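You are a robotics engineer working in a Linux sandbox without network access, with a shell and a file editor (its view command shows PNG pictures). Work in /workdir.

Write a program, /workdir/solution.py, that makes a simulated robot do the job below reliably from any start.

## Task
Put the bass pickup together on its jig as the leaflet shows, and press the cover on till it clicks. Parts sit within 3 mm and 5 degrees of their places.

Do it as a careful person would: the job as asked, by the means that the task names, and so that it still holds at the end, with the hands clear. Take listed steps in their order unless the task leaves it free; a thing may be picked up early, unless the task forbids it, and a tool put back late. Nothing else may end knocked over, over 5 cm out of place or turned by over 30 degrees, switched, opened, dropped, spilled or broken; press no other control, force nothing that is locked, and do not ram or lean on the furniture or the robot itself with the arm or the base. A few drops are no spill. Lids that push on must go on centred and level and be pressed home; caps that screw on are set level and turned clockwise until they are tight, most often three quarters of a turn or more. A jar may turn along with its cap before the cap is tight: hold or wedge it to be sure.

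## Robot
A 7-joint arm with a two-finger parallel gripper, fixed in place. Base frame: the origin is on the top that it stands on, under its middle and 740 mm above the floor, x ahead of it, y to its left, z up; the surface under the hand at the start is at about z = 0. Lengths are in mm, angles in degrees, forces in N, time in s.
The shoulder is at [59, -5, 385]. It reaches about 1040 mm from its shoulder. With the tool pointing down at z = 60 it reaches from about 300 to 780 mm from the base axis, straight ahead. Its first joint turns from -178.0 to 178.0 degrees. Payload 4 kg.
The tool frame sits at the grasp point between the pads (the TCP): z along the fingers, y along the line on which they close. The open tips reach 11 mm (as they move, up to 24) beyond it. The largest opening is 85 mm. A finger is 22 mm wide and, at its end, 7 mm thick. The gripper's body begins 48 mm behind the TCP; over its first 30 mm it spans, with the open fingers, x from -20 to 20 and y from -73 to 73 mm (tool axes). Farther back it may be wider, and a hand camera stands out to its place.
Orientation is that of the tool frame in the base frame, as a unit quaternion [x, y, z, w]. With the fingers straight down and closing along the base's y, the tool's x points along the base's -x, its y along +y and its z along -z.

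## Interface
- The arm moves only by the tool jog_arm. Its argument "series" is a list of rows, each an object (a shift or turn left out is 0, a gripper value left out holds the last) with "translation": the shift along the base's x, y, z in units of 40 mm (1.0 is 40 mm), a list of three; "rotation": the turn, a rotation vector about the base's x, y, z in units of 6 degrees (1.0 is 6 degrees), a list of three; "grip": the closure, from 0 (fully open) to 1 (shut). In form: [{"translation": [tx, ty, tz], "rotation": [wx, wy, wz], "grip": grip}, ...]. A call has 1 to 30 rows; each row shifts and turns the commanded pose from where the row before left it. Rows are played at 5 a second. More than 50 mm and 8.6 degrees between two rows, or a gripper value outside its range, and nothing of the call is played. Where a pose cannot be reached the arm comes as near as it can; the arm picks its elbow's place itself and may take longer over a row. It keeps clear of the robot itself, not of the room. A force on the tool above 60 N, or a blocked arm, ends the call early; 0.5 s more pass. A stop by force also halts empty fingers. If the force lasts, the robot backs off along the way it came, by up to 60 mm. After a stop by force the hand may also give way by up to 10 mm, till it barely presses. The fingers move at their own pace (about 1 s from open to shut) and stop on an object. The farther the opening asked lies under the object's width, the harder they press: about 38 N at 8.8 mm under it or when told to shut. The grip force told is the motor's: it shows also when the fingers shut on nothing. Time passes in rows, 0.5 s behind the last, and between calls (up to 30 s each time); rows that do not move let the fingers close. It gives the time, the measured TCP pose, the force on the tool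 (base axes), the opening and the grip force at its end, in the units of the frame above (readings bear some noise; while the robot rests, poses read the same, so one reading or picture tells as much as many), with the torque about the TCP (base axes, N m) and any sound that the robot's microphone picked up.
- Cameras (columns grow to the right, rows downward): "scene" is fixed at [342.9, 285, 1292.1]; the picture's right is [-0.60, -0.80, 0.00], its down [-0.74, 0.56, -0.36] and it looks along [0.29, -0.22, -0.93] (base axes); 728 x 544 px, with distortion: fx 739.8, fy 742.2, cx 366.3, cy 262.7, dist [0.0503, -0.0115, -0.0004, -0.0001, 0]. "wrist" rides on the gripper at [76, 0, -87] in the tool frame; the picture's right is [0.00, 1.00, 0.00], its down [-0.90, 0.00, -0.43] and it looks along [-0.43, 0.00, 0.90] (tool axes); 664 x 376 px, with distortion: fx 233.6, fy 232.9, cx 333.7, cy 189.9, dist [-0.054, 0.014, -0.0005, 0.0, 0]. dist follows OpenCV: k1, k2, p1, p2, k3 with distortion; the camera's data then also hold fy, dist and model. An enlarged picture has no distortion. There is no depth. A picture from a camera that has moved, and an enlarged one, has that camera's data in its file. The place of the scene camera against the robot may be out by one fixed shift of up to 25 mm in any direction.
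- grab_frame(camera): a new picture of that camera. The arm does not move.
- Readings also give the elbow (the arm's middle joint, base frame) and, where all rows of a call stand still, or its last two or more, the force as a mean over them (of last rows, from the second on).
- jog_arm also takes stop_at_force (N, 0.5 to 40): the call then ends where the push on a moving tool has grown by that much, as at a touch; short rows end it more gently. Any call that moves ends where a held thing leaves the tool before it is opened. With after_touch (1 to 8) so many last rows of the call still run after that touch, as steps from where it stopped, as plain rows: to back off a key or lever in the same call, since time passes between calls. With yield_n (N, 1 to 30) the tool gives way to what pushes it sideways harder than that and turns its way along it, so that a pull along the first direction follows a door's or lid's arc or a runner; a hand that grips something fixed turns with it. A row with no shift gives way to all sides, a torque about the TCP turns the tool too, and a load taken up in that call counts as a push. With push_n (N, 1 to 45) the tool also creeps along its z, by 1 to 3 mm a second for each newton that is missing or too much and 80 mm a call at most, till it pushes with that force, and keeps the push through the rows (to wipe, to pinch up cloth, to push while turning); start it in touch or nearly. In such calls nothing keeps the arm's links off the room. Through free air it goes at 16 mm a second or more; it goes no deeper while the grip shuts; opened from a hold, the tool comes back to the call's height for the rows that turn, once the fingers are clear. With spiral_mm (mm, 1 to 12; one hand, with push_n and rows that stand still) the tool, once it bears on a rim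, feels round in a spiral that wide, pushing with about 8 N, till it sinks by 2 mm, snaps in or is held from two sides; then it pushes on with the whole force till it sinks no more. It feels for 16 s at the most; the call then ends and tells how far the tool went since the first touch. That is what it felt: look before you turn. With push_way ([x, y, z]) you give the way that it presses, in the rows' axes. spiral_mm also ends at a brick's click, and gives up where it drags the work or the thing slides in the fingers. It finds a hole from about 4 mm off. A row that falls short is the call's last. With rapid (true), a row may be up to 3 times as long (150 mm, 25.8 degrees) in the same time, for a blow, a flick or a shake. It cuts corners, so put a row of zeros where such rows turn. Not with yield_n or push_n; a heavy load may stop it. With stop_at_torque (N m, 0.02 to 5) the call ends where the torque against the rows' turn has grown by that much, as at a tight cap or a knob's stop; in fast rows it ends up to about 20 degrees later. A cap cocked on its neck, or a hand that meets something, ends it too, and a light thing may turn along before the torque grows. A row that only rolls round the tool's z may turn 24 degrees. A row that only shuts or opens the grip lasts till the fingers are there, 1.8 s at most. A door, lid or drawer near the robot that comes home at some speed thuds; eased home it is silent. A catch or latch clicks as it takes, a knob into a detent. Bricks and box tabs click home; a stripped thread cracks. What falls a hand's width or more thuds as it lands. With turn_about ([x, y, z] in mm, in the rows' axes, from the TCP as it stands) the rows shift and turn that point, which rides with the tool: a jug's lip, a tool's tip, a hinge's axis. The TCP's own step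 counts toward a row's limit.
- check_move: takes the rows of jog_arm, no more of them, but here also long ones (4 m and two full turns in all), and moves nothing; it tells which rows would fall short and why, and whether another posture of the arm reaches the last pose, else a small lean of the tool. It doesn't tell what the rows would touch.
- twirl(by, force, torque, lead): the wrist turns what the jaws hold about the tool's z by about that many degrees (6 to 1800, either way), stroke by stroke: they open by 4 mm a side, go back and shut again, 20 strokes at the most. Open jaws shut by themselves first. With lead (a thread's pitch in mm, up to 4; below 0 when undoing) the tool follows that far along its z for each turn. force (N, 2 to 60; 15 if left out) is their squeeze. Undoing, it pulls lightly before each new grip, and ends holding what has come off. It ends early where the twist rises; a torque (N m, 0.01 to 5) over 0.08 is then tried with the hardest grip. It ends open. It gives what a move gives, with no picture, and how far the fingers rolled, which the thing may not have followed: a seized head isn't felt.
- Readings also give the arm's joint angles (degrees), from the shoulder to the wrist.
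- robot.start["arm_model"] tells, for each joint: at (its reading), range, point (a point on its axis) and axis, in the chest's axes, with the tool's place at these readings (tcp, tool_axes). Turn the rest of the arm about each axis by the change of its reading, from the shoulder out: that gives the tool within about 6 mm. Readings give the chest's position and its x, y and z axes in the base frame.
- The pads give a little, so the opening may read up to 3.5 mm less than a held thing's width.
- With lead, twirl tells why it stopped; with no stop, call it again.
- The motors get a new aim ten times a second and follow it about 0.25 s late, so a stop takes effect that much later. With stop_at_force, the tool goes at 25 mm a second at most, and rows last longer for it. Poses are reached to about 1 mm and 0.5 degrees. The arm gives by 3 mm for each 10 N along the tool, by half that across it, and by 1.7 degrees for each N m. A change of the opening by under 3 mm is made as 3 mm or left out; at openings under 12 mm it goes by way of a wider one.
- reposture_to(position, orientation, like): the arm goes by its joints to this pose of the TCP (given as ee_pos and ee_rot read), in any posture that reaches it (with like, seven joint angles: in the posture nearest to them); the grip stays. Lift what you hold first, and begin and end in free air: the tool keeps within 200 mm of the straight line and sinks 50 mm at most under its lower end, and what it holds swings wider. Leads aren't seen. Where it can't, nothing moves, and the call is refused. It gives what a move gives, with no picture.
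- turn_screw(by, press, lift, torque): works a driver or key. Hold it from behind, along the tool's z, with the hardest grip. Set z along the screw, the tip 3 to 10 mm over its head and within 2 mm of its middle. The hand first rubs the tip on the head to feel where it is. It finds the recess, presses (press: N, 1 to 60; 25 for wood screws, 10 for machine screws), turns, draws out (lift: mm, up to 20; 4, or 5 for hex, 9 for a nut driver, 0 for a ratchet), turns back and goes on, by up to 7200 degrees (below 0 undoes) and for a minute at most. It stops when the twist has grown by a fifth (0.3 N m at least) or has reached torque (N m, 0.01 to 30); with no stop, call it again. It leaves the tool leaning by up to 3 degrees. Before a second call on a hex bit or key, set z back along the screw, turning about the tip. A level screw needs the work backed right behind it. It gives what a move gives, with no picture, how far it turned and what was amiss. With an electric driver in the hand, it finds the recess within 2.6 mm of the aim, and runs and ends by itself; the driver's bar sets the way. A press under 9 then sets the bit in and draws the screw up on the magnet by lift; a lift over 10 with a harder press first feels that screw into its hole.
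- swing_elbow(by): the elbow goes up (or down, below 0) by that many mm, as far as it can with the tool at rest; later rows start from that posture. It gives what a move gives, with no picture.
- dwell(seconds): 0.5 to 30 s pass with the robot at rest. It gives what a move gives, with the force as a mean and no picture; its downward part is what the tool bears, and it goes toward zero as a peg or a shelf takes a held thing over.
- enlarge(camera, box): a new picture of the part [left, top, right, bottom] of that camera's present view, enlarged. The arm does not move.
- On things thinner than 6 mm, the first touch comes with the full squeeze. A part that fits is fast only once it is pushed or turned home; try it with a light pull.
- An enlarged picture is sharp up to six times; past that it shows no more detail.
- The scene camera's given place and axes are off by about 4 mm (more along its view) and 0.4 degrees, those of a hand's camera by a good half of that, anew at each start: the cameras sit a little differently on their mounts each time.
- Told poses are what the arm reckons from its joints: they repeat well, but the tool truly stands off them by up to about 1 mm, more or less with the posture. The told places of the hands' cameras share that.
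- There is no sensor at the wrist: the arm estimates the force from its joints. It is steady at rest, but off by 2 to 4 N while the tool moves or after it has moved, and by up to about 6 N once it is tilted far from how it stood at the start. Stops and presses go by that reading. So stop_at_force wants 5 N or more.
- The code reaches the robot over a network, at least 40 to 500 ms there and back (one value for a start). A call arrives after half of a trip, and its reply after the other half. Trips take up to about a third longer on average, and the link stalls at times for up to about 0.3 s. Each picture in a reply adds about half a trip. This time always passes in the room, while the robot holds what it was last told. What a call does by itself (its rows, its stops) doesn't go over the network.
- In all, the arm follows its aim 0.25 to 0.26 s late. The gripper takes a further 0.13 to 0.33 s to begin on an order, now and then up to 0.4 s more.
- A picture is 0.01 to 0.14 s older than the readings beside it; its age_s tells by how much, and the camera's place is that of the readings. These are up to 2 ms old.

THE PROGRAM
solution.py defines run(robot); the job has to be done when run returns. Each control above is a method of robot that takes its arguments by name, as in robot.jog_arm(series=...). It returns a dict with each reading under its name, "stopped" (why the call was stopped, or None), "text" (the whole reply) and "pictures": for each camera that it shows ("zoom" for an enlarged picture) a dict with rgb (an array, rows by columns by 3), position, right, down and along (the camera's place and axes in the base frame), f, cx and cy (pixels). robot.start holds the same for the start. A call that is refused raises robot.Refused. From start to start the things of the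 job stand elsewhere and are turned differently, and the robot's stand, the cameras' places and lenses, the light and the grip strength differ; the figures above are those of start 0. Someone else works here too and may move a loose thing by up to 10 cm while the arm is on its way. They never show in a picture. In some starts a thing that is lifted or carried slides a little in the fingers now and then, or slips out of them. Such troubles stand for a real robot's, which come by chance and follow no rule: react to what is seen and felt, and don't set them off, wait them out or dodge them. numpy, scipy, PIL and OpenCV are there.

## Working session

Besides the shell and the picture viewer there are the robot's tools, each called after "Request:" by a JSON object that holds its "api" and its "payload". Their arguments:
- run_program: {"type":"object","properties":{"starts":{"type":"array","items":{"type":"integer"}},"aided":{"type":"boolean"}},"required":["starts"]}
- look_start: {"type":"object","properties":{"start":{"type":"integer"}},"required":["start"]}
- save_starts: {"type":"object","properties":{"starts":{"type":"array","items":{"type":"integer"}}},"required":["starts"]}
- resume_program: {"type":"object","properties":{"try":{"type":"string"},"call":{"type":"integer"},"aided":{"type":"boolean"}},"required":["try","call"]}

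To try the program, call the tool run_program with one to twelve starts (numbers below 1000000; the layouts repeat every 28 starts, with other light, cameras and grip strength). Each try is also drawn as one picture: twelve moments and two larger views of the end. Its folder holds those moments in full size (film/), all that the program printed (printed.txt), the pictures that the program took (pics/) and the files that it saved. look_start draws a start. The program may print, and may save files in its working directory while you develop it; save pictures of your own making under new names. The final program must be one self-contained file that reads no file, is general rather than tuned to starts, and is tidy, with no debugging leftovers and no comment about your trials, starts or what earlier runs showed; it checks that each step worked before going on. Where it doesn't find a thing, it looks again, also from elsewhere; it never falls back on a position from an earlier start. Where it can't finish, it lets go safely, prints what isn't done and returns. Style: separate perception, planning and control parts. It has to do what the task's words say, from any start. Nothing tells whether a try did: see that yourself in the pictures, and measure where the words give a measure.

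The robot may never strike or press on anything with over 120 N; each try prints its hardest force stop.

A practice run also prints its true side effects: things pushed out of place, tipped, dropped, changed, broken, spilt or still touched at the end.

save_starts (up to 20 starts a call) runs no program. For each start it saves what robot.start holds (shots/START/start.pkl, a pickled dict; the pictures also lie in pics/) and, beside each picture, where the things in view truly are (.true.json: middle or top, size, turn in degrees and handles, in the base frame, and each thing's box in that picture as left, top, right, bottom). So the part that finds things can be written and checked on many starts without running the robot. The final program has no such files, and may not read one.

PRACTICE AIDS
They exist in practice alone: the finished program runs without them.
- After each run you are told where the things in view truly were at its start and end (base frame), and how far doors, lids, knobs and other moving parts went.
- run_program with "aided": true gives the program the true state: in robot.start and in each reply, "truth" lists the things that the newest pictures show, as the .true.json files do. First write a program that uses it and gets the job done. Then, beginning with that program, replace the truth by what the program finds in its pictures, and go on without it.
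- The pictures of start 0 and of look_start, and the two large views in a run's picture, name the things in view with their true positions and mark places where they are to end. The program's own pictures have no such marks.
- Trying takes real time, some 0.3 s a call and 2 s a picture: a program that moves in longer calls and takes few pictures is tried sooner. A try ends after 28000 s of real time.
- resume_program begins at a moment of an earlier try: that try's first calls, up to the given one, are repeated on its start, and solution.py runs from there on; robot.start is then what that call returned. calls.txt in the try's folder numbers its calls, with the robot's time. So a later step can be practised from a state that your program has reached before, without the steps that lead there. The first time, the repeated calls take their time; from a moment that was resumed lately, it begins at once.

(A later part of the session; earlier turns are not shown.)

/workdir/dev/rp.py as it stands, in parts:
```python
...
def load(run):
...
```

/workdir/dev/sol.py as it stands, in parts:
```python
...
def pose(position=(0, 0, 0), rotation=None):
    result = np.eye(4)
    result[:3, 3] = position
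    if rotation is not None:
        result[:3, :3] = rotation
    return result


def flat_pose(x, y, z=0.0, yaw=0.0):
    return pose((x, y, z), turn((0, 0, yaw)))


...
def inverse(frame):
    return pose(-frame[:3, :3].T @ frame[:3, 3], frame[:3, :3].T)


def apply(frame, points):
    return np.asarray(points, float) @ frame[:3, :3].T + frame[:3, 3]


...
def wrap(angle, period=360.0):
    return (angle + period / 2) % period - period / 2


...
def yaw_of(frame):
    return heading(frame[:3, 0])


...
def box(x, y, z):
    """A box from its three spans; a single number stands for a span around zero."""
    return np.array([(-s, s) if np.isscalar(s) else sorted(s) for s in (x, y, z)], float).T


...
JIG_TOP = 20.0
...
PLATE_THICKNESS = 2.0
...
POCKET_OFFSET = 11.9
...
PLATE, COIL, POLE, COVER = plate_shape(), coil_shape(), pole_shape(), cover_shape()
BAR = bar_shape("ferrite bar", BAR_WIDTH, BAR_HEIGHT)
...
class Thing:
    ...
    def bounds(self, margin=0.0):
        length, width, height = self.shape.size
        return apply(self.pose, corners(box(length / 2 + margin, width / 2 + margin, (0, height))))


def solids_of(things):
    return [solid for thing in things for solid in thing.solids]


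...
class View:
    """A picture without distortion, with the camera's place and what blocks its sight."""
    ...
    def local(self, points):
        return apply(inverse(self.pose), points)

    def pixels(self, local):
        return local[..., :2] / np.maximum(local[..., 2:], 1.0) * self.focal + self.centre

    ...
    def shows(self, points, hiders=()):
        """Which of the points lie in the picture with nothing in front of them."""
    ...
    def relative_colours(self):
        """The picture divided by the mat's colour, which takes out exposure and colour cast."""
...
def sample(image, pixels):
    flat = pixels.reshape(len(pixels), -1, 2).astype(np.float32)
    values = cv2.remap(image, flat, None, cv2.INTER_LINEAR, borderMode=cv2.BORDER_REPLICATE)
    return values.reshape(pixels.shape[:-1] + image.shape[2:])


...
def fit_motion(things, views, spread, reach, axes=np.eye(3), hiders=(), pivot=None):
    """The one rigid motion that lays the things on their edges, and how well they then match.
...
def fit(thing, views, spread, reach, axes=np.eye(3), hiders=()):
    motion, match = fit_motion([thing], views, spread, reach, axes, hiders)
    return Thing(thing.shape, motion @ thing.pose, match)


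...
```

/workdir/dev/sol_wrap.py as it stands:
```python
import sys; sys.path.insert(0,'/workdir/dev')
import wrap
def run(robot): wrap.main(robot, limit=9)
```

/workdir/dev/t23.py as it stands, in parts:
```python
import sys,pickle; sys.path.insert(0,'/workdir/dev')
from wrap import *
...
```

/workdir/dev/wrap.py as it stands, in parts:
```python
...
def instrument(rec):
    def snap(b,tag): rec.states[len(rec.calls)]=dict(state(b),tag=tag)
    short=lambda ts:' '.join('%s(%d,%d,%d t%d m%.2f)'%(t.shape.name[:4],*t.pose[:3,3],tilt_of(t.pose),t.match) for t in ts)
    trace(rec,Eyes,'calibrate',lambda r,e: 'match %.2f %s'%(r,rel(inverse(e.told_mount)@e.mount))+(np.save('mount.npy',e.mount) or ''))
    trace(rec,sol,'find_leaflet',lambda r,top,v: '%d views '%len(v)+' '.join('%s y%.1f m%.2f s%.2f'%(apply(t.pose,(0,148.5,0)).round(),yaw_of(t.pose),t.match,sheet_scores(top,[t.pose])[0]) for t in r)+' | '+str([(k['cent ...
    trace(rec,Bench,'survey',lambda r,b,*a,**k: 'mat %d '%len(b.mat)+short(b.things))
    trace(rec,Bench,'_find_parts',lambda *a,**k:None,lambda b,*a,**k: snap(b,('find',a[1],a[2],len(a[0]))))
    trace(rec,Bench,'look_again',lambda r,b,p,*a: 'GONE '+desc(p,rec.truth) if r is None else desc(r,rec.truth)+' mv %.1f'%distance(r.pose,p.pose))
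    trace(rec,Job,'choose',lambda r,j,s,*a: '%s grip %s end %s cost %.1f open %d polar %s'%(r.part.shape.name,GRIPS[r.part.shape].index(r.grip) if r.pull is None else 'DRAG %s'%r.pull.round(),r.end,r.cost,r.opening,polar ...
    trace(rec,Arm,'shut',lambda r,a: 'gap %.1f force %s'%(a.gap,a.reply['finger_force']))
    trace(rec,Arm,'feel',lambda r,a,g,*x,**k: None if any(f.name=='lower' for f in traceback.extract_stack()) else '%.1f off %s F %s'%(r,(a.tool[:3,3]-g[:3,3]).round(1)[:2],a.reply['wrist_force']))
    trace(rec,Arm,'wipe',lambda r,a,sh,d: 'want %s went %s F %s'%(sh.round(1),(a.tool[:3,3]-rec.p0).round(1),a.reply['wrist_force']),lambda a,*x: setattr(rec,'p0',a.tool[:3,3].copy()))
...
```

Request:
{"api": "run_program", "payload": {"starts": [22,23,24,25,26,27,105,120,143,150]}}

```text
start 22: the program ran to its end; ended at 835 s after 416 calls; force stops 0; side effects: none; picture: runs/051_start22/film.png
truly, at the start (base frame, mm): pickup base plate middle [637.0, 7.0, 19.0], turned 106.0 degrees; ferrite bar middle [831.0, -37.0, 18.0], turned -157.0 degrees; ferrite bar middle [815.0, 0.0, 18.0], turned -157.0 degrees; pole piece middle [702.0, -10.0, 13.0], turned 172.0 degrees; pole piece middle [318.0, -104.0, 13.0], turned -110.0 degrees; pole piece middle [678.0, -212.0, 13.0], turned -22.0 degrees; pole piece middle [356.0, -62.0, 13.0], turned -74.0 degrees; wound coil middle [616.0, -12.0, 7.0], turned -67.0 degrees; pickup cover middle [502.0, -80.0, 12.0], turned 69.0 degrees; drilled block middle [465.0, 25.0, 7.0], turned 180.0 degrees
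truly, at the end (base frame, mm): pickup base plate middle [645.0, -140.0, 29.0], turned 180.0 degrees; pole piece middle [616.0, -140.0, 35.0], turned 169.0 degrees; pole piece middle [654.0, -140.0, 35.0], turned -104.0 degrees; pole piece middle [673.0, -140.0, 35.0], turned 14.0 degrees; pole piece middle [635.0, -140.0, 35.0], turned -56.0 degrees; wound coil middle [645.0, -140.0, 37.0], turned 0.0 degrees; pickup cover middle [645.0, -140.0, 34.0], turned 0.0 degrees; leaflet middle [679.0, -390.0, 133.0], turned -168.0 degrees; parts rest middle [836.0, -51.0, 8.0], turned -157.0 degrees; drilled block middle [465.0, 25.0, 7.0], turned 180.0 degrees
coil on its posts: there is no way to take a coil

start 23: the program ran to its end; ended at 729 s after 399 calls; force stops 0; side effects: none; picture: runs/051_start23/film.png
truly, at the start (base frame, mm): pickup base plate middle [681.0, -214.0, 15.0], turned -27.0 degrees; ferrite bar middle [722.0, -122.0, 18.0], turned 146.0 degrees; ferrite bar middle [745.0, -89.0, 18.0], turned 146.0 degrees; pole piece middle [421.0, -53.0, 13.0], turned 105.0 degrees; pole piece middle [347.0, 15.0, 13.0], turned -138.0 degrees; pole piece middle [519.0, 42.0, 13.0], turned -169.0 degrees; pole piece middle [303.0, 228.0, 13.0], turned 90.0 degrees; wound coil middle [385.0, 72.0, 7.0], turned -172.0 degrees; pickup cover middle [598.0, 53.0, 12.0], turned -41.0 degrees; leaflet middle [379.0, -244.0, 133.0], turned 126.0 degrees; parts rest middle [713.0, -134.0, 8.0], turned 146.0 degrees
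truly, at the end (base frame, mm): pickup base plate middle [499.0, -60.0, 29.0], turned -45.0 degrees; pole piece middle [479.0, -40.0, 35.0], turned 11.0 degrees; pole piece middle [506.0, -67.0, 35.0], turned 169.0 degrees; pole piece middle [492.0, -53.0, 35.0], turned 145.0 degrees; pole piece middle [519.0, -80.0, 35.0], turned 5.0 degrees; wound coil middle [499.0, -60.0, 37.0], turned 135.0 degrees; pickup cover middle [499.0, -60.0, 34.0], turned -45.0 degrees; leaflet middle [379.0, -244.0, 133.0], turned 126.0 degrees; parts rest middle [713.0, -134.0, 8.0], turned 146.0 degrees; drilled block middle [488.0, 184.0, 7.0], turned 135.0 degrees

start 24: the program ran to its end; ended at 779 s after 494 calls; force stops 0; side effects: none; picture: runs/051_start24/film.png
truly, at the start (base frame, mm): pickup base plate middle [719.0, -116.0, 9.0], turned -34.0 degrees; ferrite bar middle [712.0, 70.0, 18.0], turned 175.0 degrees; ferrite bar middle [715.0, 110.0, 18.0], turned 175.0 degrees; pole piece middle [371.0, -20.0, 13.0], turned -69.0 degrees; pole piece middle [500.0, 57.0, 13.0], turned 24.0 degrees; pole piece middle [433.0, -33.0, 13.0], turned -36.0 degrees; pole piece middle [404.0, -16.0, 13.0], turned 40.0 degrees; wound coil middle [367.0, -144.0, 7.0], turned 131.0 degrees; pickup cover middle [511.0, 113.0, 12.0], turned 165.0 degrees; drilled block middle [365.0, 75.0, 7.0], turned 180.0 degrees
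truly, at the end (base frame, mm): pickup base plate middle [545.0, -90.0, 29.0], turned 0.0 degrees; pole piece middle [536.0, -90.0, 35.0], turned -77.0 degrees; pole piece middle [574.0, -90.0, 35.0], turned 34.0 degrees; pole piece middle [555.0, -90.0, 35.0], turned -34.0 degrees; pole piece middle [517.0, -90.0, 35.0], turned 33.0 degrees; wound coil middle [546.0, -90.0, 37.0], turned 180.0 degrees; pickup cover middle [545.0, -90.0, 34.0], turned 180.0 degrees; leaflet middle [592.0, -346.0, 133.0], turned 167.0 degrees; parts rest middle [711.0, 55.0, 8.0], turned 175.0 degrees; drilled block middle [365.0, 75.0, 7.0], turned 180.0 degrees
base plate on the jig: the part slipped out of the fingers
base plate on the jig: the part slipped out of the fingers
pole piece 4: the part slipped out of the fingers

start 25: the program ran to its end; ended at 593 s after 365 calls; force stops 0; side effects: none; picture: runs/051_start25/film.png
truly, at the start (base frame, mm): pickup base plate middle [571.0, 56.0, 9.0], turned 118.0 degrees; ferrite bar middle [717.0, -47.0, 18.0], turned -167.0 degrees; ferrite bar middle [708.0, -8.0, 18.0], turned -167.0 degrees; pole piece middle [349.0, -195.0, 13.0], turned 126.0 degrees; pole piece middle [489.0, -57.0, 13.0], turned -58.0 degrees; pole piece middle [411.0, -82.0, 13.0], turned 97.0 degrees; pole piece middle [500.0, 86.0, 13.0], turned 166.0 degrees; wound coil middle [558.0, -10.0, 7.0], turned 113.0 degrees; pickup cover middle [354.0, -87.0, 12.0], turned -85.0 degrees; leaflet middle [535.0, -341.0, 133.0], turned -180.0 degrees; drilled block middle [365.0, 25.0, 7.0], turned 180.0 degrees; parts rest middle [721.0, -61.0, 8.0], turned -167.0 degrees
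truly, at the end (base frame, mm): pickup base plate middle [545.0, -140.0, 29.0], turned -180.0 degrees; pole piece middle [555.0, -141.0, 35.0], turned 150.0 degrees; pole piece middle [574.0, -141.0, 35.0], turned -33.0 degrees; pole piece middle [517.0, -140.0, 35.0], turned 103.0 degrees; pole piece middle [536.0, -140.0, 35.0], turned 147.0 degrees; wound coil middle [545.0, -141.0, 37.0], turned -180.0 degrees; pickup cover middle [545.0, -140.0, 34.0], turned 0.0 degrees; leaflet middle [535.0, -341.0, 133.0], turned -180.0 degrees; parts rest middle [721.0, -61.0, 8.0], turned -167.0 degrees; drilled block middle [365.0, 25.0, 7.0], turned 180.0 degrees
coil on its posts: the part slipped out of the fingers

start 26: the program ran to its end; ended at 938 s after 546 calls; force stops 0; side effects: none; picture: runs/051_start26/film.png
truly, at the start (base frame, mm): pickup base plate middle [551.0, 3.0, 9.0], turned 167.0 degrees; ferrite bar middle [781.0, -31.0, 18.0], turned -177.0 degrees; ferrite bar middle [779.0, 9.0, 18.0], turned -177.0 degrees; pole piece middle [649.0, -23.0, 13.0], turned -124.0 degrees; pole piece middle [668.0, 83.0, 13.0], turned 137.0 degrees; pole piece middle [559.0, -62.0, 13.0], turned 143.0 degrees; pole piece middle [647.0, 46.0, 13.0], turned 58.0 degrees; wound coil middle [222.0, 25.0, 7.0], turned 124.0 degrees; pickup cover middle [406.0, -96.0, 12.0], turned 72.0 degrees; leaflet middle [571.0, -301.0, 133.0], turned 173.0 degrees
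truly, at the end (base frame, mm): pickup base plate middle [595.0, -140.0, 29.0], turned -180.0 degrees; pole piece middle [567.0, -140.0, 35.0], turned -124.0 degrees; pole piece middle [624.0, -140.0, 35.0], turned 124.0 degrees; pole piece middle [605.0, -140.0, 35.0], turned 145.0 degrees; pole piece middle [586.0, -140.0, 35.0], turned 54.0 degrees; wound coil middle [596.0, -140.0, 37.0], turned 180.0 degrees; pickup cover middle [595.0, -140.0, 34.0], turned 0.0 degrees; leaflet middle [571.0, -301.0, 133.0], turned 173.0 degrees; parts rest middle [782.0, -46.0, 8.0], turned -177.0 degrees; drilled block middle [415.0, 25.0, 7.0], turned 180.0 degrees
ferrite bar 2: there is no way to take a ferrite bar

start 27: the program ran to its end; ended at 655 s after 384 calls; force stops 0; side effects: none; picture: runs/051_start27/film.png
truly, at the start (base frame, mm): pickup base plate middle [609.0, 93.0, 9.0], turned -110.0 degrees; ferrite bar middle [841.0, -64.0, 18.0], turned -178.0 degrees; ferrite bar middle [839.0, -24.0, 18.0], turned -178.0 degrees; pole piece middle [755.0, 36.0, 13.0], turned 87.0 degrees; pole piece middle [667.0, -25.0, 13.0], turned -141.0 degrees; pole piece middle [708.0, 9.0, 13.0], turned 56.0 degrees; pole piece middle [595.0, -16.0, 13.0], turned -34.0 degrees; wound coil middle [473.0, -77.0, 7.0], turned 148.0 degrees; pickup cover middle [364.0, -159.0, 12.0], turned -1.0 degrees; leaflet middle [616.0, -342.0, 133.0], turned -174.0 degrees; stop tailpiece middle [95.0, -315.0, 8.0], turned 176.0 degrees; black pickup middle [105.0, -175.0, 13.0], turned -178.0 degrees
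truly, at the end (base frame, mm): pickup base plate middle [645.0, -90.0, 29.0], turned 180.0 degrees; pole piece middle [655.0, -90.0, 35.0], turned 74.0 degrees; pole piece middle [674.0, -90.0, 35.0], turned -56.0 degrees; pole piece middle [617.0, -90.0, 35.0], turned 56.0 degrees; pole piece middle [636.0, -90.0, 35.0], turned -34.0 degrees; wound coil middle [645.0, -90.0, 37.0], turned -180.0 degrees; pickup cover middle [645.0, -90.0, 34.0], turned 0.0 degrees; leaflet middle [616.0, -342.0, 133.0], turned -174.0 degrees; parts rest middle [841.0, -79.0, 8.0], turned -178.0 degrees; drilled block middle [465.0, 75.0, 7.0], turned 180.0 degrees

start 105: the program ran to its end; ended at 906 s after 488 calls; force stops 0; side effects: none; picture: runs/051_start105/film.png
truly, at the start (base frame, mm): pickup base plate middle [681.0, -184.0, 14.0], turned -40.0 degrees; ferrite bar middle [678.0, -60.0, 18.0], turned -172.0 degrees; ferrite bar middle [673.0, -20.0, 18.0], turned -172.0 degrees; pole piece middle [510.0, -67.0, 13.0], turned 136.0 degrees; pole piece middle [416.0, 10.0, 13.0], turned 107.0 degrees; pole piece middle [444.0, 10.0, 13.0], turned -123.0 degrees; pole piece middle [316.0, 24.0, 4.0], turned -164.0 degrees; wound coil middle [156.0, -85.0, 7.0], turned 145.0 degrees; pickup cover middle [280.0, -177.0, 12.0], turned 160.0 degrees
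truly, at the end (base frame, mm): pickup base plate middle [495.0, -140.0, 29.0], turned 0.0 degrees; pole piece middle [505.0, -140.0, 35.0], turned 142.0 degrees; pole piece middle [486.0, -140.0, 35.0], turned 101.0 degrees; pole piece middle [467.0, -140.0, 35.0], turned -124.0 degrees; pole piece middle [524.0, -140.0, 35.0], turned 33.0 degrees; wound coil middle [495.0, -140.0, 37.0], turned 180.0 degrees; pickup cover middle [495.0, -140.0, 34.0], turned 179.0 degrees; leaflet middle [471.0, -380.0, 133.0], turned -175.0 degrees; parts rest middle [680.0, -75.0, 8.0], turned -172.0 degrees; drilled block middle [288.0, -28.0, 7.0], turned -164.0 degrees

start 120: the program ran to its end; ended at 738 s after 459 calls; force stops 0; side effects: none; picture: runs/051_start120/film.png
truly, at the start (base frame, mm): pickup base plate middle [587.0, 41.0, 9.0], turned -135.0 degrees; ferrite bar middle [825.0, -82.0, 18.0], turned -168.0 degrees; ferrite bar middle [817.0, -43.0, 18.0], turned -168.0 degrees; pole piece middle [379.0, 1.0, 13.0], turned 58.0 degrees; pole piece middle [315.0, -80.0, 13.0], turned 74.0 degrees; pole piece middle [673.0, -20.0, 13.0], turned 90.0 degrees; pole piece middle [694.0, 32.0, 13.0], turned 58.0 degrees; wound coil middle [531.0, -59.0, 7.0], turned 4.0 degrees; pickup cover middle [446.0, -179.0, 12.0], turned -42.0 degrees; drilled block middle [465.0, 25.0, 7.0], turned 180.0 degrees
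truly, at the end (base frame, mm): pickup base plate middle [645.0, -140.0, 29.0], turned -180.0 degrees; pole piece middle [617.0, -140.0, 35.0], turned 59.0 degrees; pole piece middle [655.0, -140.0, 35.0], turned 55.0 degrees; pole piece middle [636.0, -140.0, 35.0], turned 88.0 degrees; pole piece middle [674.0, -140.0, 35.0], turned 56.0 degrees; wound coil middle [645.0, -140.0, 37.0], turned 0.0 degrees; pickup cover middle [645.0, -140.0, 34.0], turned 0.0 degrees; parts rest middle [828.0, -97.0, 8.0], turned -168.0 degrees; leaflet middle [536.0, -368.0, 133.0], turned -177.0 degrees; drilled block middle [465.0, 25.0, 7.0], turned 180.0 degrees

start 143: the program ran to its end; ended at 668 s after 377 calls; force stops 0; side effects: none; picture: runs/051_start143/film.png
truly, at the start (base frame, mm): pickup base plate middle [606.0, 88.0, 13.0], turned -33.0 degrees; ferrite bar middle [723.0, 44.0, 18.0], turned 163.0 degrees; ferrite bar middle [735.0, 82.0, 18.0], turned 163.0 degrees; pole piece middle [563.0, -28.0, 13.0], turned -55.0 degrees; pole piece middle [327.0, 51.0, 13.0], turned -37.0 degrees; pole piece middle [449.0, 4.0, 13.0], turned -109.0 degrees; pole piece middle [592.0, -156.0, 13.0], turned 165.0 degrees; wound coil middle [559.0, 70.0, 7.0], turned -28.0 degrees; pickup cover middle [388.0, -156.0, 12.0], turned 52.0 degrees; leaflet middle [559.0, -335.0, 133.0], turned -177.0 degrees; drilled block middle [415.0, 75.0, 7.0], turned 180.0 degrees; parts rest middle [719.0, 29.0, 8.0], turned 163.0 degrees
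truly, at the end (base frame, mm): pickup base plate middle [595.0, -90.0, 29.0], turned 0.0 degrees; pole piece middle [624.0, -90.0, 35.0], turned 10.0 degrees; pole piece middle [586.0, -91.0, 35.0], turned -57.0 degrees; pole piece middle [567.0, -90.0, 35.0], turned -101.0 degrees; pole piece middle [605.0, -90.0, 35.0], turned -131.0 degrees; wound coil middle [595.0, -91.0, 37.0], turned 0.0 degrees; pickup cover middle [595.0, -90.0, 34.0], turned 0.0 degrees; parts rest middle [719.0, 29.0, 8.0], turned 163.0 degrees; leaflet middle [559.0, -335.0, 133.0], turned -177.0 degrees; drilled block middle [415.0, 75.0, 7.0], turned 180.0 degrees

start 150: the program ran to its end; ended at 698 s after 466 calls; force stops 0; side effects: none; picture: runs/051_start150/film.png
truly, at the start (base frame, mm): pickup base plate middle [433.0, 513.0, 9.0], turned 70.0 degrees; ferrite bar middle [625.0, 577.0, 18.0], turned -133.0 degrees; ferrite bar middle [596.0, 604.0, 18.0], turned -133.0 degrees; pole piece middle [371.0, 418.0, 13.0], turned 17.0 degrees; pole piece middle [478.0, 214.0, 13.0], turned 139.0 degrees; pole piece middle [352.0, 253.0, 13.0], turned -153.0 degrees; pole piece middle [380.0, 321.0, 13.0], turned 116.0 degrees; wound coil middle [460.0, 394.0, 7.0], turned 7.0 degrees; pickup cover middle [380.0, 144.0, 12.0], turned 130.0 degrees; drilled block middle [311.0, 346.0, 7.0], turned -135.0 degrees
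truly, at the end (base frame, mm): pickup base plate middle [556.0, 357.0, 29.0], turned 45.0 degrees; pole piece middle [576.0, 377.0, 35.0], turned 11.0 degrees; pole piece middle [549.0, 350.0, 35.0], turned 142.0 degrees; pole piece middle [562.0, 363.0, 35.0], turned -146.0 degrees; pole piece middle [535.0, 337.0, 35.0], turned 124.0 degrees; wound coil middle [556.0, 357.0, 37.0], turned 45.0 degrees; pickup cover middle [556.0, 357.0, 34.0], turned -135.0 degrees; leaflet middle [755.0, 236.0, 133.0], turned -144.0 degrees; parts rest middle [636.0, 566.0, 8.0], turned -133.0 degrees; drilled block middle [311.0, 346.0, 7.0], turned -135.0 degrees
ferrite bar 1: the part slipped out of the fingers
```

```bash
cd /workdir && ls runs/051_start22 runs/051_start22/film | head -40; for s in 22 23 24 25 26 27 105 120 143 150; do echo "== $s"; cat runs/051_start$s/printed.txt; grep -c . runs/051_start$s/calls.txt; done; head -30 runs/051_start22/calls.txt | cut -c1-200
```

```text
runs/051_start22:
calls.txt
film
film.png
pics
printed.txt
solution.py

runs/051_start22/film:
00_0s.png
01_30s.png
02_88s.png
03_125s.png
04_184s.png
05_263s.png
06_314s.png
07_390s.png
08_494s.png
09_608s.png
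10_711s.png
11_835s.png
== 22
coil on its posts: there is no way to take a coil
416
== 23
399
== 24
base plate on the jig: the part slipped out of the fingers
base plate on the jig: the part slipped out of the fingers
pole piece 4: the part slipped out of the fingers
494
== 25
coil on its posts: the part slipped out of the fingers
365
== 26
ferrite bar 2: there is no way to take a ferrite bar
546
== 27
384
== 105
488
== 120
459
== 143
377
== 150
ferrite bar 1: the part slipped out of the fingers
465
1 0.1 s grab_frame
2 2.1 s jog_arm
3 9.9 s reposture_to
4 12.7 s jog_arm
5 12.9 s enlarge
6 14.9 s jog_arm
7 15.1 s grab_frame
8 20.3 s jog_arm
9 20.5 s grab_frame
10 24.1 s jog_arm
11 24.2 s grab_frame
12 29.6 s jog_arm
13 29.8 s grab_frame
14 33.7 s jog_arm
15 33.9 s grab_frame
16 37.9 s jog_arm
17 38.1 s grab_frame
18 42.0 s jog_arm
19 42.2 s grab_frame
20 79.0 s jog_arm
21 80.5 s jog_arm
22 80.7 s enlarge
23 81.3 s enlarge
24 88.5 s jog_arm
25 92.9 s jog_arm
26 93.1 s enlarge
27 100.4 s jog_arm
28 104.9 s jog_arm
29 105.1 s enlarge
30 111.8 s jog_arm
```

View /workdir/runs/051_start22/film.png

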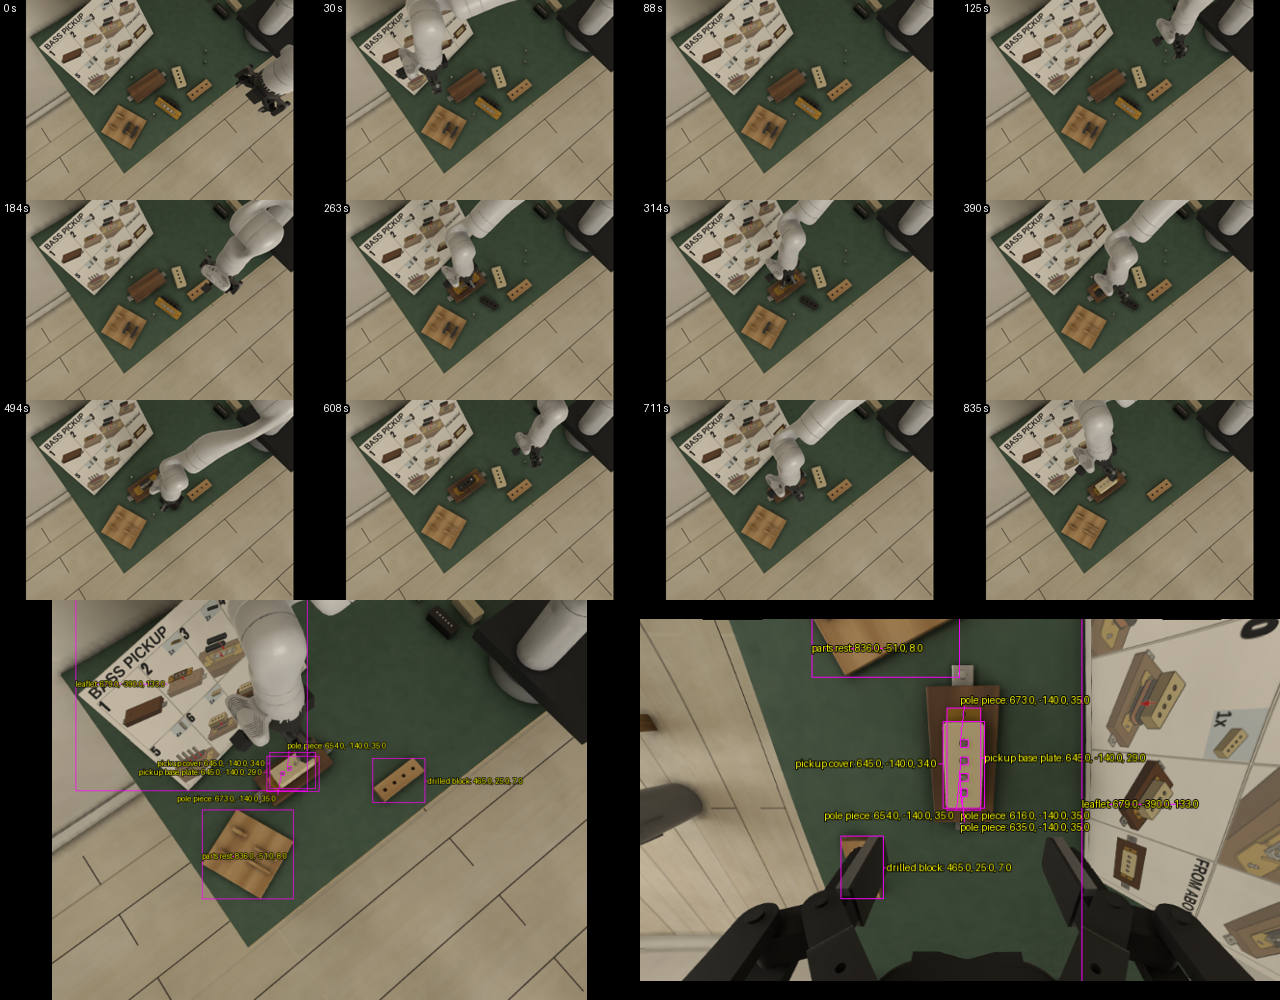

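```bash
cd /workdir && ls runs/051_start22/pics | head -20; ls runs/051_start22/pics | wc -l; cat runs/051_start22/pics/$(ls runs/051_start22/pics | grep json | sed -n 30p)
```

```text
000_scene.json
000_scene.png
000_wrist.json
000_wrist.png
001_wrist.json
001_wrist.png
006_zoom.json
006_zoom.png
008_wrist.json
008_wrist.png
012_wrist.json
012_wrist.png
014_wrist.json
014_wrist.png
017_wrist.json
017_wrist.png
019_wrist.json
019_wrist.png
022_wrist.json
022_wrist.png
216
{"position": [656.7, -57.3, 179.7], "right": [-0.9012, -0.2341, 0.3649], "down": [-0.0987, 0.9303, 0.3533], "along": [-0.4222, 0.2824, -0.8614], "f": 446.2, "cx": 504.7, "cy": 212.9, "age_s": 0.046}
```

View /workdir/runs/051_start26/film.png

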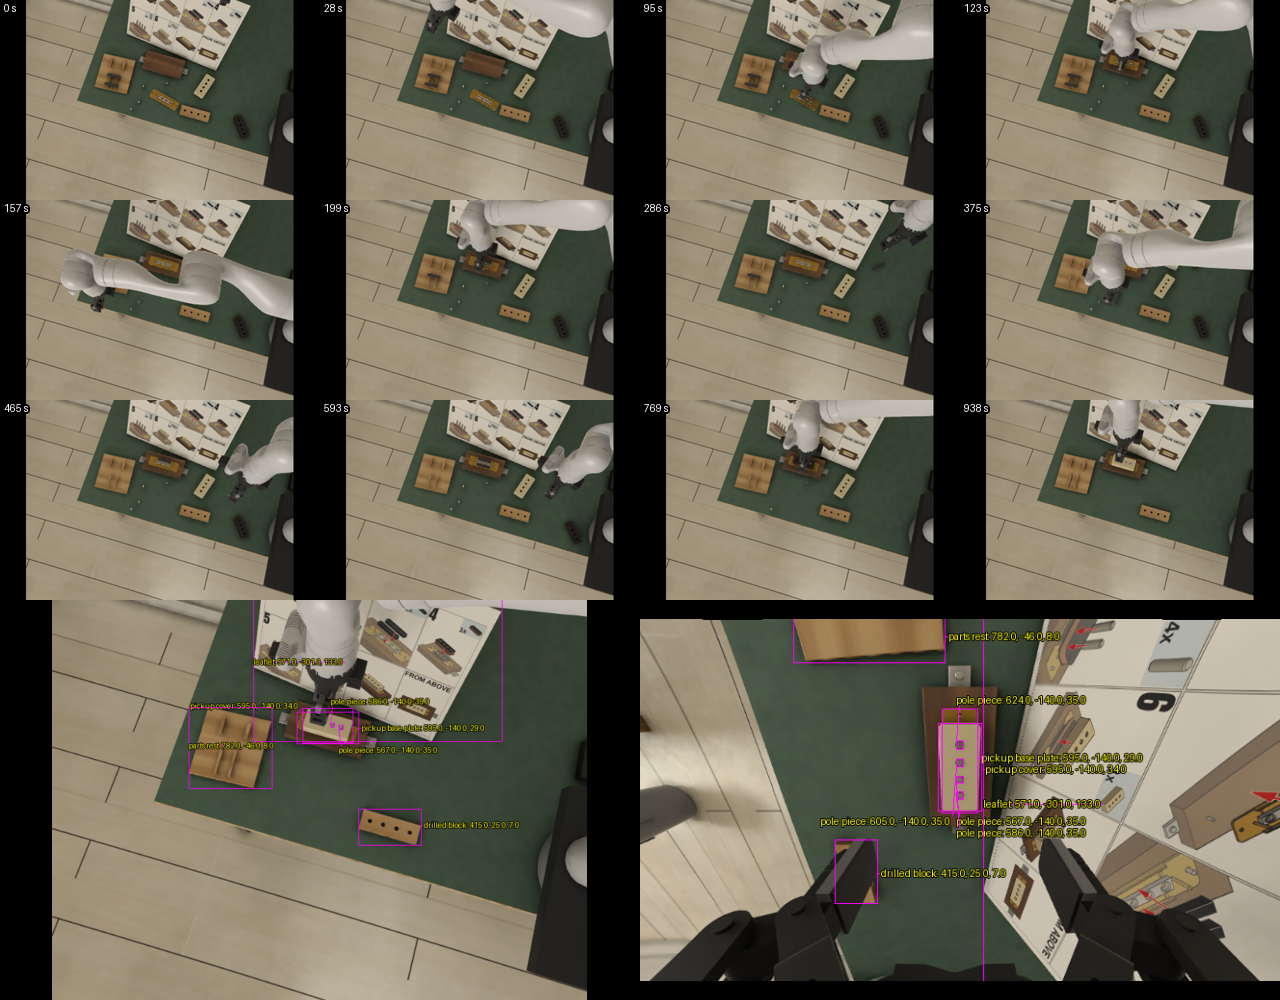

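```bash
cd /workdir && cat > dev/barcheck.py <<'E'
import sys,glob,json,os
sys.path.insert(0,'/workdir/dev')
import numpy as np,cv2
from sol import *
run=sys.argv[1]; jigs=eval(sys.argv[2]); tiles=[]
for s,(x,y,yaw) in jigs.items():
    d=f'runs/{run}_start{s}/pics'; best=None
    seat=flat_pose(x,y,JIG_TOP+PLATE_THICKNESS,yaw)
    for f in sorted(glob.glob(d+'/*_zoom.json')):
        p=json.load(open(f)); p['rgb']=cv2.imread(f[:-4]+'png')[...,::-1]; v=View(p)
        bars=[Thing(BAR,seat@pose((0,o,0))) for o in(-POCKET_OFFSET,POCKET_OFFSET)]
        if not all(v.shows(b.bounds()).all() for b in bars): continue
        dark=np.mean([sample(v.relative_colours(),v.pixels(v.local(apply(b.pose,[(t,0,8) for t in(-20,0,20)])))).mean() for b in bars])
        mid=sample(v.relative_colours(),v.pixels(v.local(apply(seat,[(t,0,4) for t in(-19,0,19)])))).mean()
        m,match=fit_motion(bars,[v],(3,3,0.1,.01,.01,1),3.0,hiders=[(seat,box(36,19,(-2,4.5)))])
        each=[fit(Thing(BAR,m@b.pose),[v],(1,1,0.1,.01,.01,2),1.5,hiders=[(seat,box(36,19,(-2,4.5)))]) for b in bars]
        sc=min(e.match for e in each)
        if mid>dark*1.15 and (best is None or sc>best[0]): best=(sc,f,v,each)
    sc,f,v,each=best
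    print(s,os.path.basename(f),'match %.2f'%sc,[apply(inverse(seat),e.pose[:3,3])[:2].round(1).tolist() for e in each],[round(wrap(yaw_of(e.pose)-yaw,180),1) for e in each])
    im=cv2.resize(v.rgb[...,::-1].astype(np.uint8),(400,226)); cv2.putText(im,str(s),(5,22),0,0.7,(0,255,255),2); tiles.append(im)
while len(tiles)%4: tiles.append(0*tiles[0])
cv2.imwrite(f'bars_{run}.png',np.vstack([np.hstack(tiles[i:i+4]) for i in range(0,len(tiles),4)]))
E
python3 dev/barcheck.py 051 "{22:(645,-140,0),23:(499,-60,-45),24:(545,-90,0),25:(545,-140,0),26:(595,-140,0),27:(645,-90,0),105:(495,-140,0),120:(645,-140,0),143:(595,-90,0),150:(556,357,45)}"
```

```text
22 192_zoom.json match 0.88 [[0.2, -14.1], [0.3, 10.0]] [-0.4, -0.1]
23 199_zoom.json match 0.85 [[0.3, -13.3], [0.7, 10.2]] [0.2, 0.2]
24 254_zoom.json match 0.92 [[3.0, -14.3], [2.9, 9.6]] [0.4, 1.1]
25 171_zoom.json match 0.88 [[0.0, -12.4], [0.1, 10.9]] [-0.0, -0.1]
26 341_zoom.json match 0.83 [[-0.4, -9.4], [-1.6, 14.7]] [0.1, 0.0]
27 160_zoom.json match 0.71 [[2.5, -10.4], [3.0, 13.7]] [-0.1, -0.0]
105 238_zoom.json match 0.98 [[-0.2, -10.3], [-0.3, 12.9]] [-0.0, -0.3]
120 172_zoom.json match 0.81 [[2.2, -11.9], [2.2, 11.8]] [0.1, -0.0]
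143 083_zoom.json match 0.74 [[0.5, -15.1], [0.6, 9.6]] [0.2, 0.2]
150 079_zoom.json match 0.85 [[3.0, -10.6], [2.1, 12.9]] [0.0, -0.3]
```

```bash
cd /workdir && python3 - <<'E'
s=open('dev/barcheck.py').read()
s=s.replace("""        each=[fit""","""        pl=fit(Thing(PLATE,m@seat@pose((0,0,-2))),[v],(2,2,0.1,.01,.01,1),2.0,hiders=solids_of([Thing(BAR,m@b.pose) for b in bars]))
        each=[fit""")
s=s.replace("sc=min(e.match for e in each)","sc=min(e.match for e in each+[pl])").replace("best=(sc,f,v,each)","best=(sc,f,v,each,pl)").replace("sc,f,v,each=best","sc,f,v,each,pl=best").replace("apply(inverse(seat),e.pose[:3,3])[:2]","apply(inverse(pl.pose),e.pose[:3,3])[:2]").replace("yaw_of(e.pose)-yaw,","yaw_of(e.pose)-yaw_of(pl.pose),")
open('dev/barcheck.py','w').write(s)
E
python3 dev/barcheck.py 051 "{22:(645,-140,0),23:(499,-60,-45),24:(545,-90,0),25:(545,-140,0),26:(595,-140,0),27:(645,-90,0),105:(495,-140,0),120:(645,-140,0),143:(595,-90,0),150:(556,357,45)}"
```

```text
22 194_zoom.json match 0.78 [[0.5, -11.9], [0.7, 12.4]] [-0.4, -0.0]
23 199_zoom.json match 0.78 [[-0.2, -12.1], [0.3, 11.4]] [0.0, 0.1]
24 254_zoom.json match 0.90 [[0.6, -12.0], [0.5, 11.8]] [0.4, 1.0]
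25 171_zoom.json match 0.81 [[0.1, -11.6], [0.3, 11.8]] [-0.1, -0.1]
26 079_zoom.json match 0.63 [[-0.5, -11.8], [-0.3, 11.1]] [-0.1, -0.1]
27 182_zoom.json match 0.54 [[-0.2, -13.3], [-0.1, 11.1]] [-0.0, 0.0]
105 236_zoom.json match 0.94 [[0.8, -11.5], [0.8, 11.9]] [-0.1, 0.6]
120 172_zoom.json match 0.81 [[0.3, -11.6], [0.4, 12.1]] [-0.1, -0.1]
143 083_zoom.json match 0.43 [[-0.9, -11.1], [-0.7, 13.5]] [-0.1, 0.0]
150 206_zoom.json match 0.62 [[0.1, -11.7], [0.4, 10.7]] [0.8, 0.7]
```

View /workdir/bars_051.png

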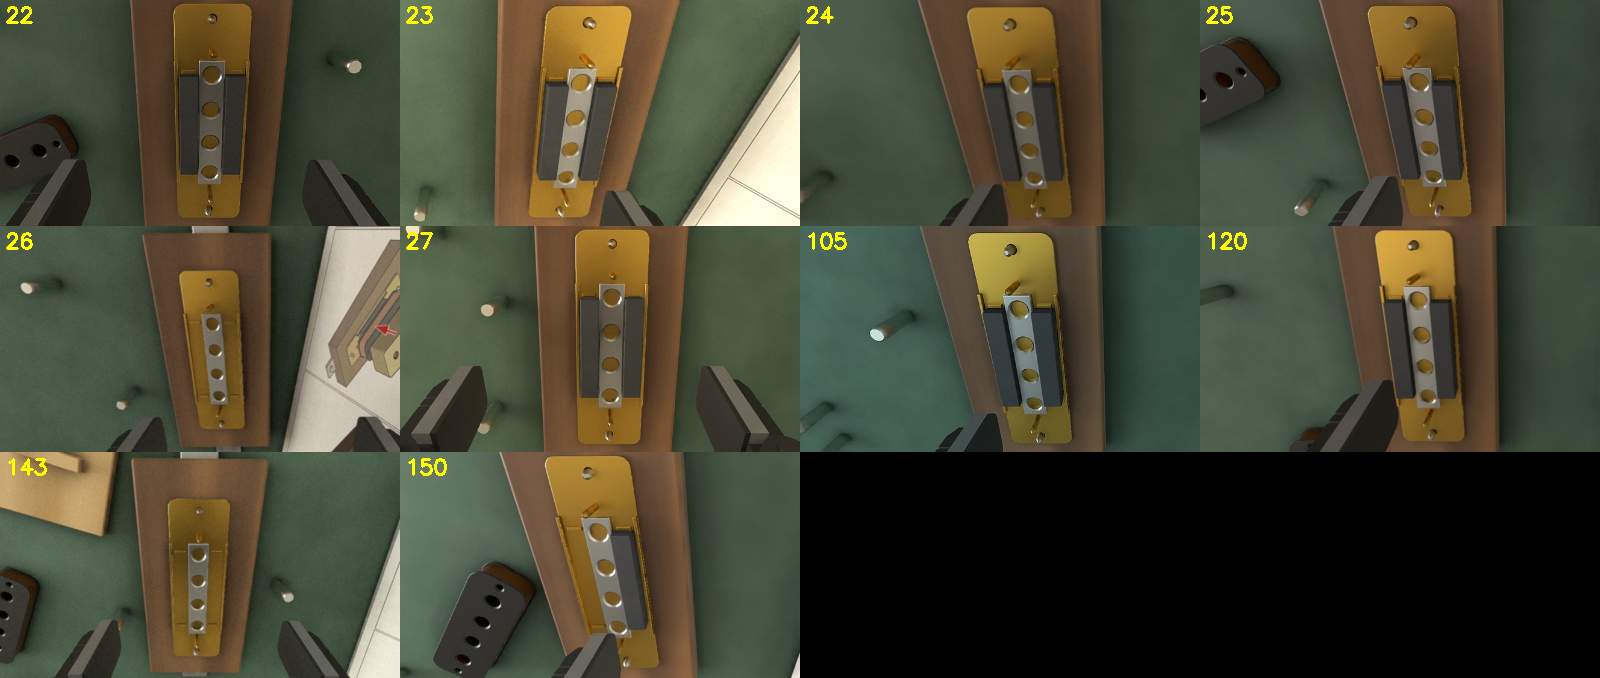

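```bash
cd /workdir && python3 - <<'E'
s=open('dev/barcheck.py').read()
s=s.replace("        if mid>dark*1.15 and","""        cols=[sample(v.relative_colours(),v.pixels(v.local(apply(m@b.pose,[(t,0,8) for t in(-20,-10,0,10,20)])))) for b in bars]
        black=all(np.median(np.log(c[:,2]/c[:,1]))>-0.12 for c in cols)
        if black and pl.match>0.3 and""")
open('dev/barcheck.py','w').write(s)
E
python3 dev/barcheck.py 051 "{22:(645,-140,0),23:(499,-60,-45),24:(545,-90,0),25:(545,-140,0),26:(595,-140,0),27:(645,-90,0),105:(495,-140,0),120:(645,-140,0),143:(595,-90,0),150:(556,357,45)}"
```

```text
22 194_zoom.json match 0.78 [[0.5, -11.9], [0.7, 12.4]] [-0.4, -0.0]
23 199_zoom.json match 0.78 [[-0.2, -12.1], [0.3, 11.4]] [0.0, 0.1]
24 254_zoom.json match 0.90 [[0.6, -12.0], [0.5, 11.8]] [0.4, 1.0]
25 171_zoom.json match 0.81 [[0.1, -11.6], [0.3, 11.8]] [-0.1, -0.1]
26 345_zoom.json match 0.50 [[1.1, -12.2], [0.2, 11.8]] [-0.4, -0.7]
27 182_zoom.json match 0.54 [[-0.2, -13.3], [-0.1, 11.1]] [-0.0, 0.0]
105 236_zoom.json match 0.94 [[0.8, -11.5], [0.8, 11.9]] [-0.1, 0.6]
120 172_zoom.json match 0.81 [[0.3, -11.6], [0.4, 12.1]] [-0.1, -0.1]
143 177_zoom.json match 0.43 [[-0.0, -9.9], [0.1, 13.9]] [-0.7, -0.0]
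150 262_zoom.json match 0.52 [[0.0, -12.1], [-0.0, 11.3]] [-0.3, -0.3]
```

View /workdir/bars_051.png

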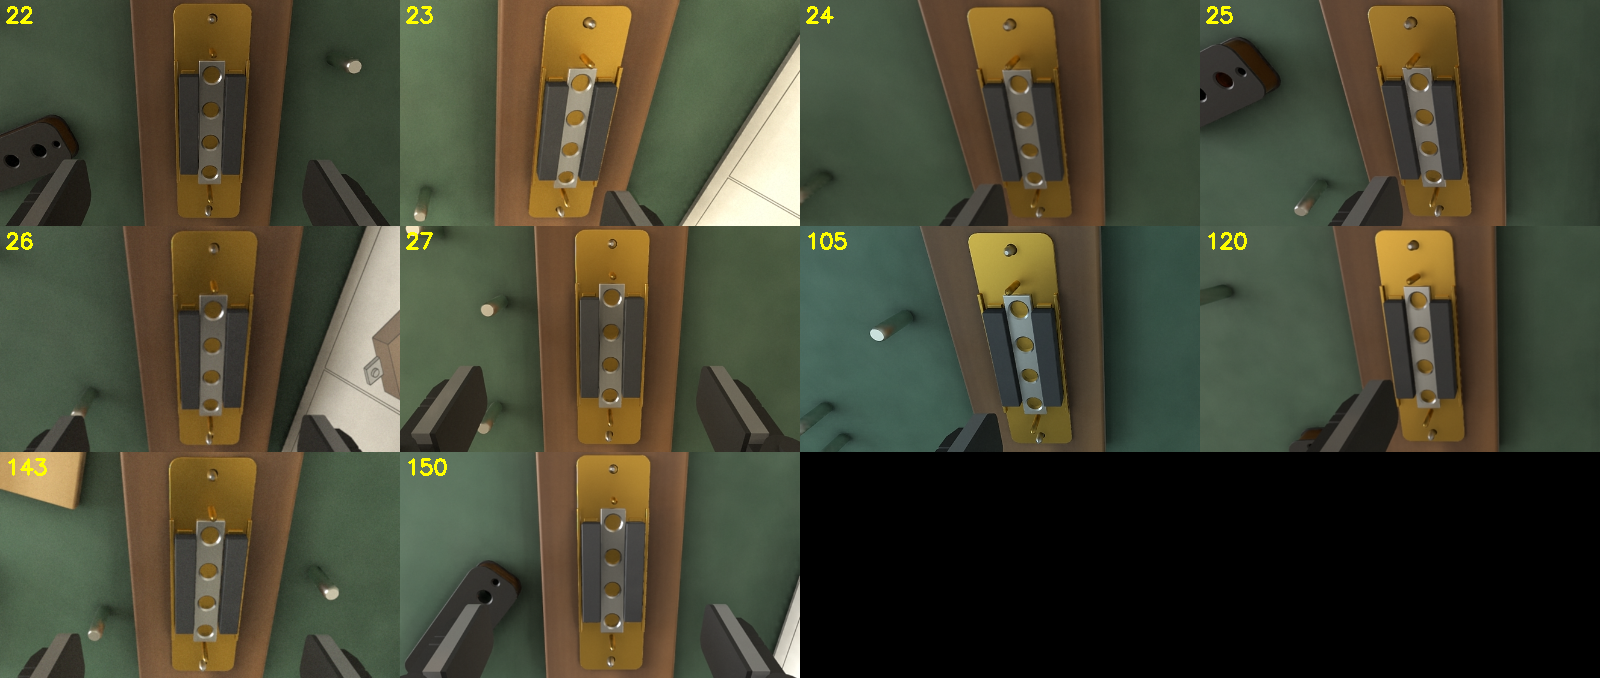

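```bash
cd /workdir && cp dev/sol_wrap.py solution.py
```

```text
(no output)
```

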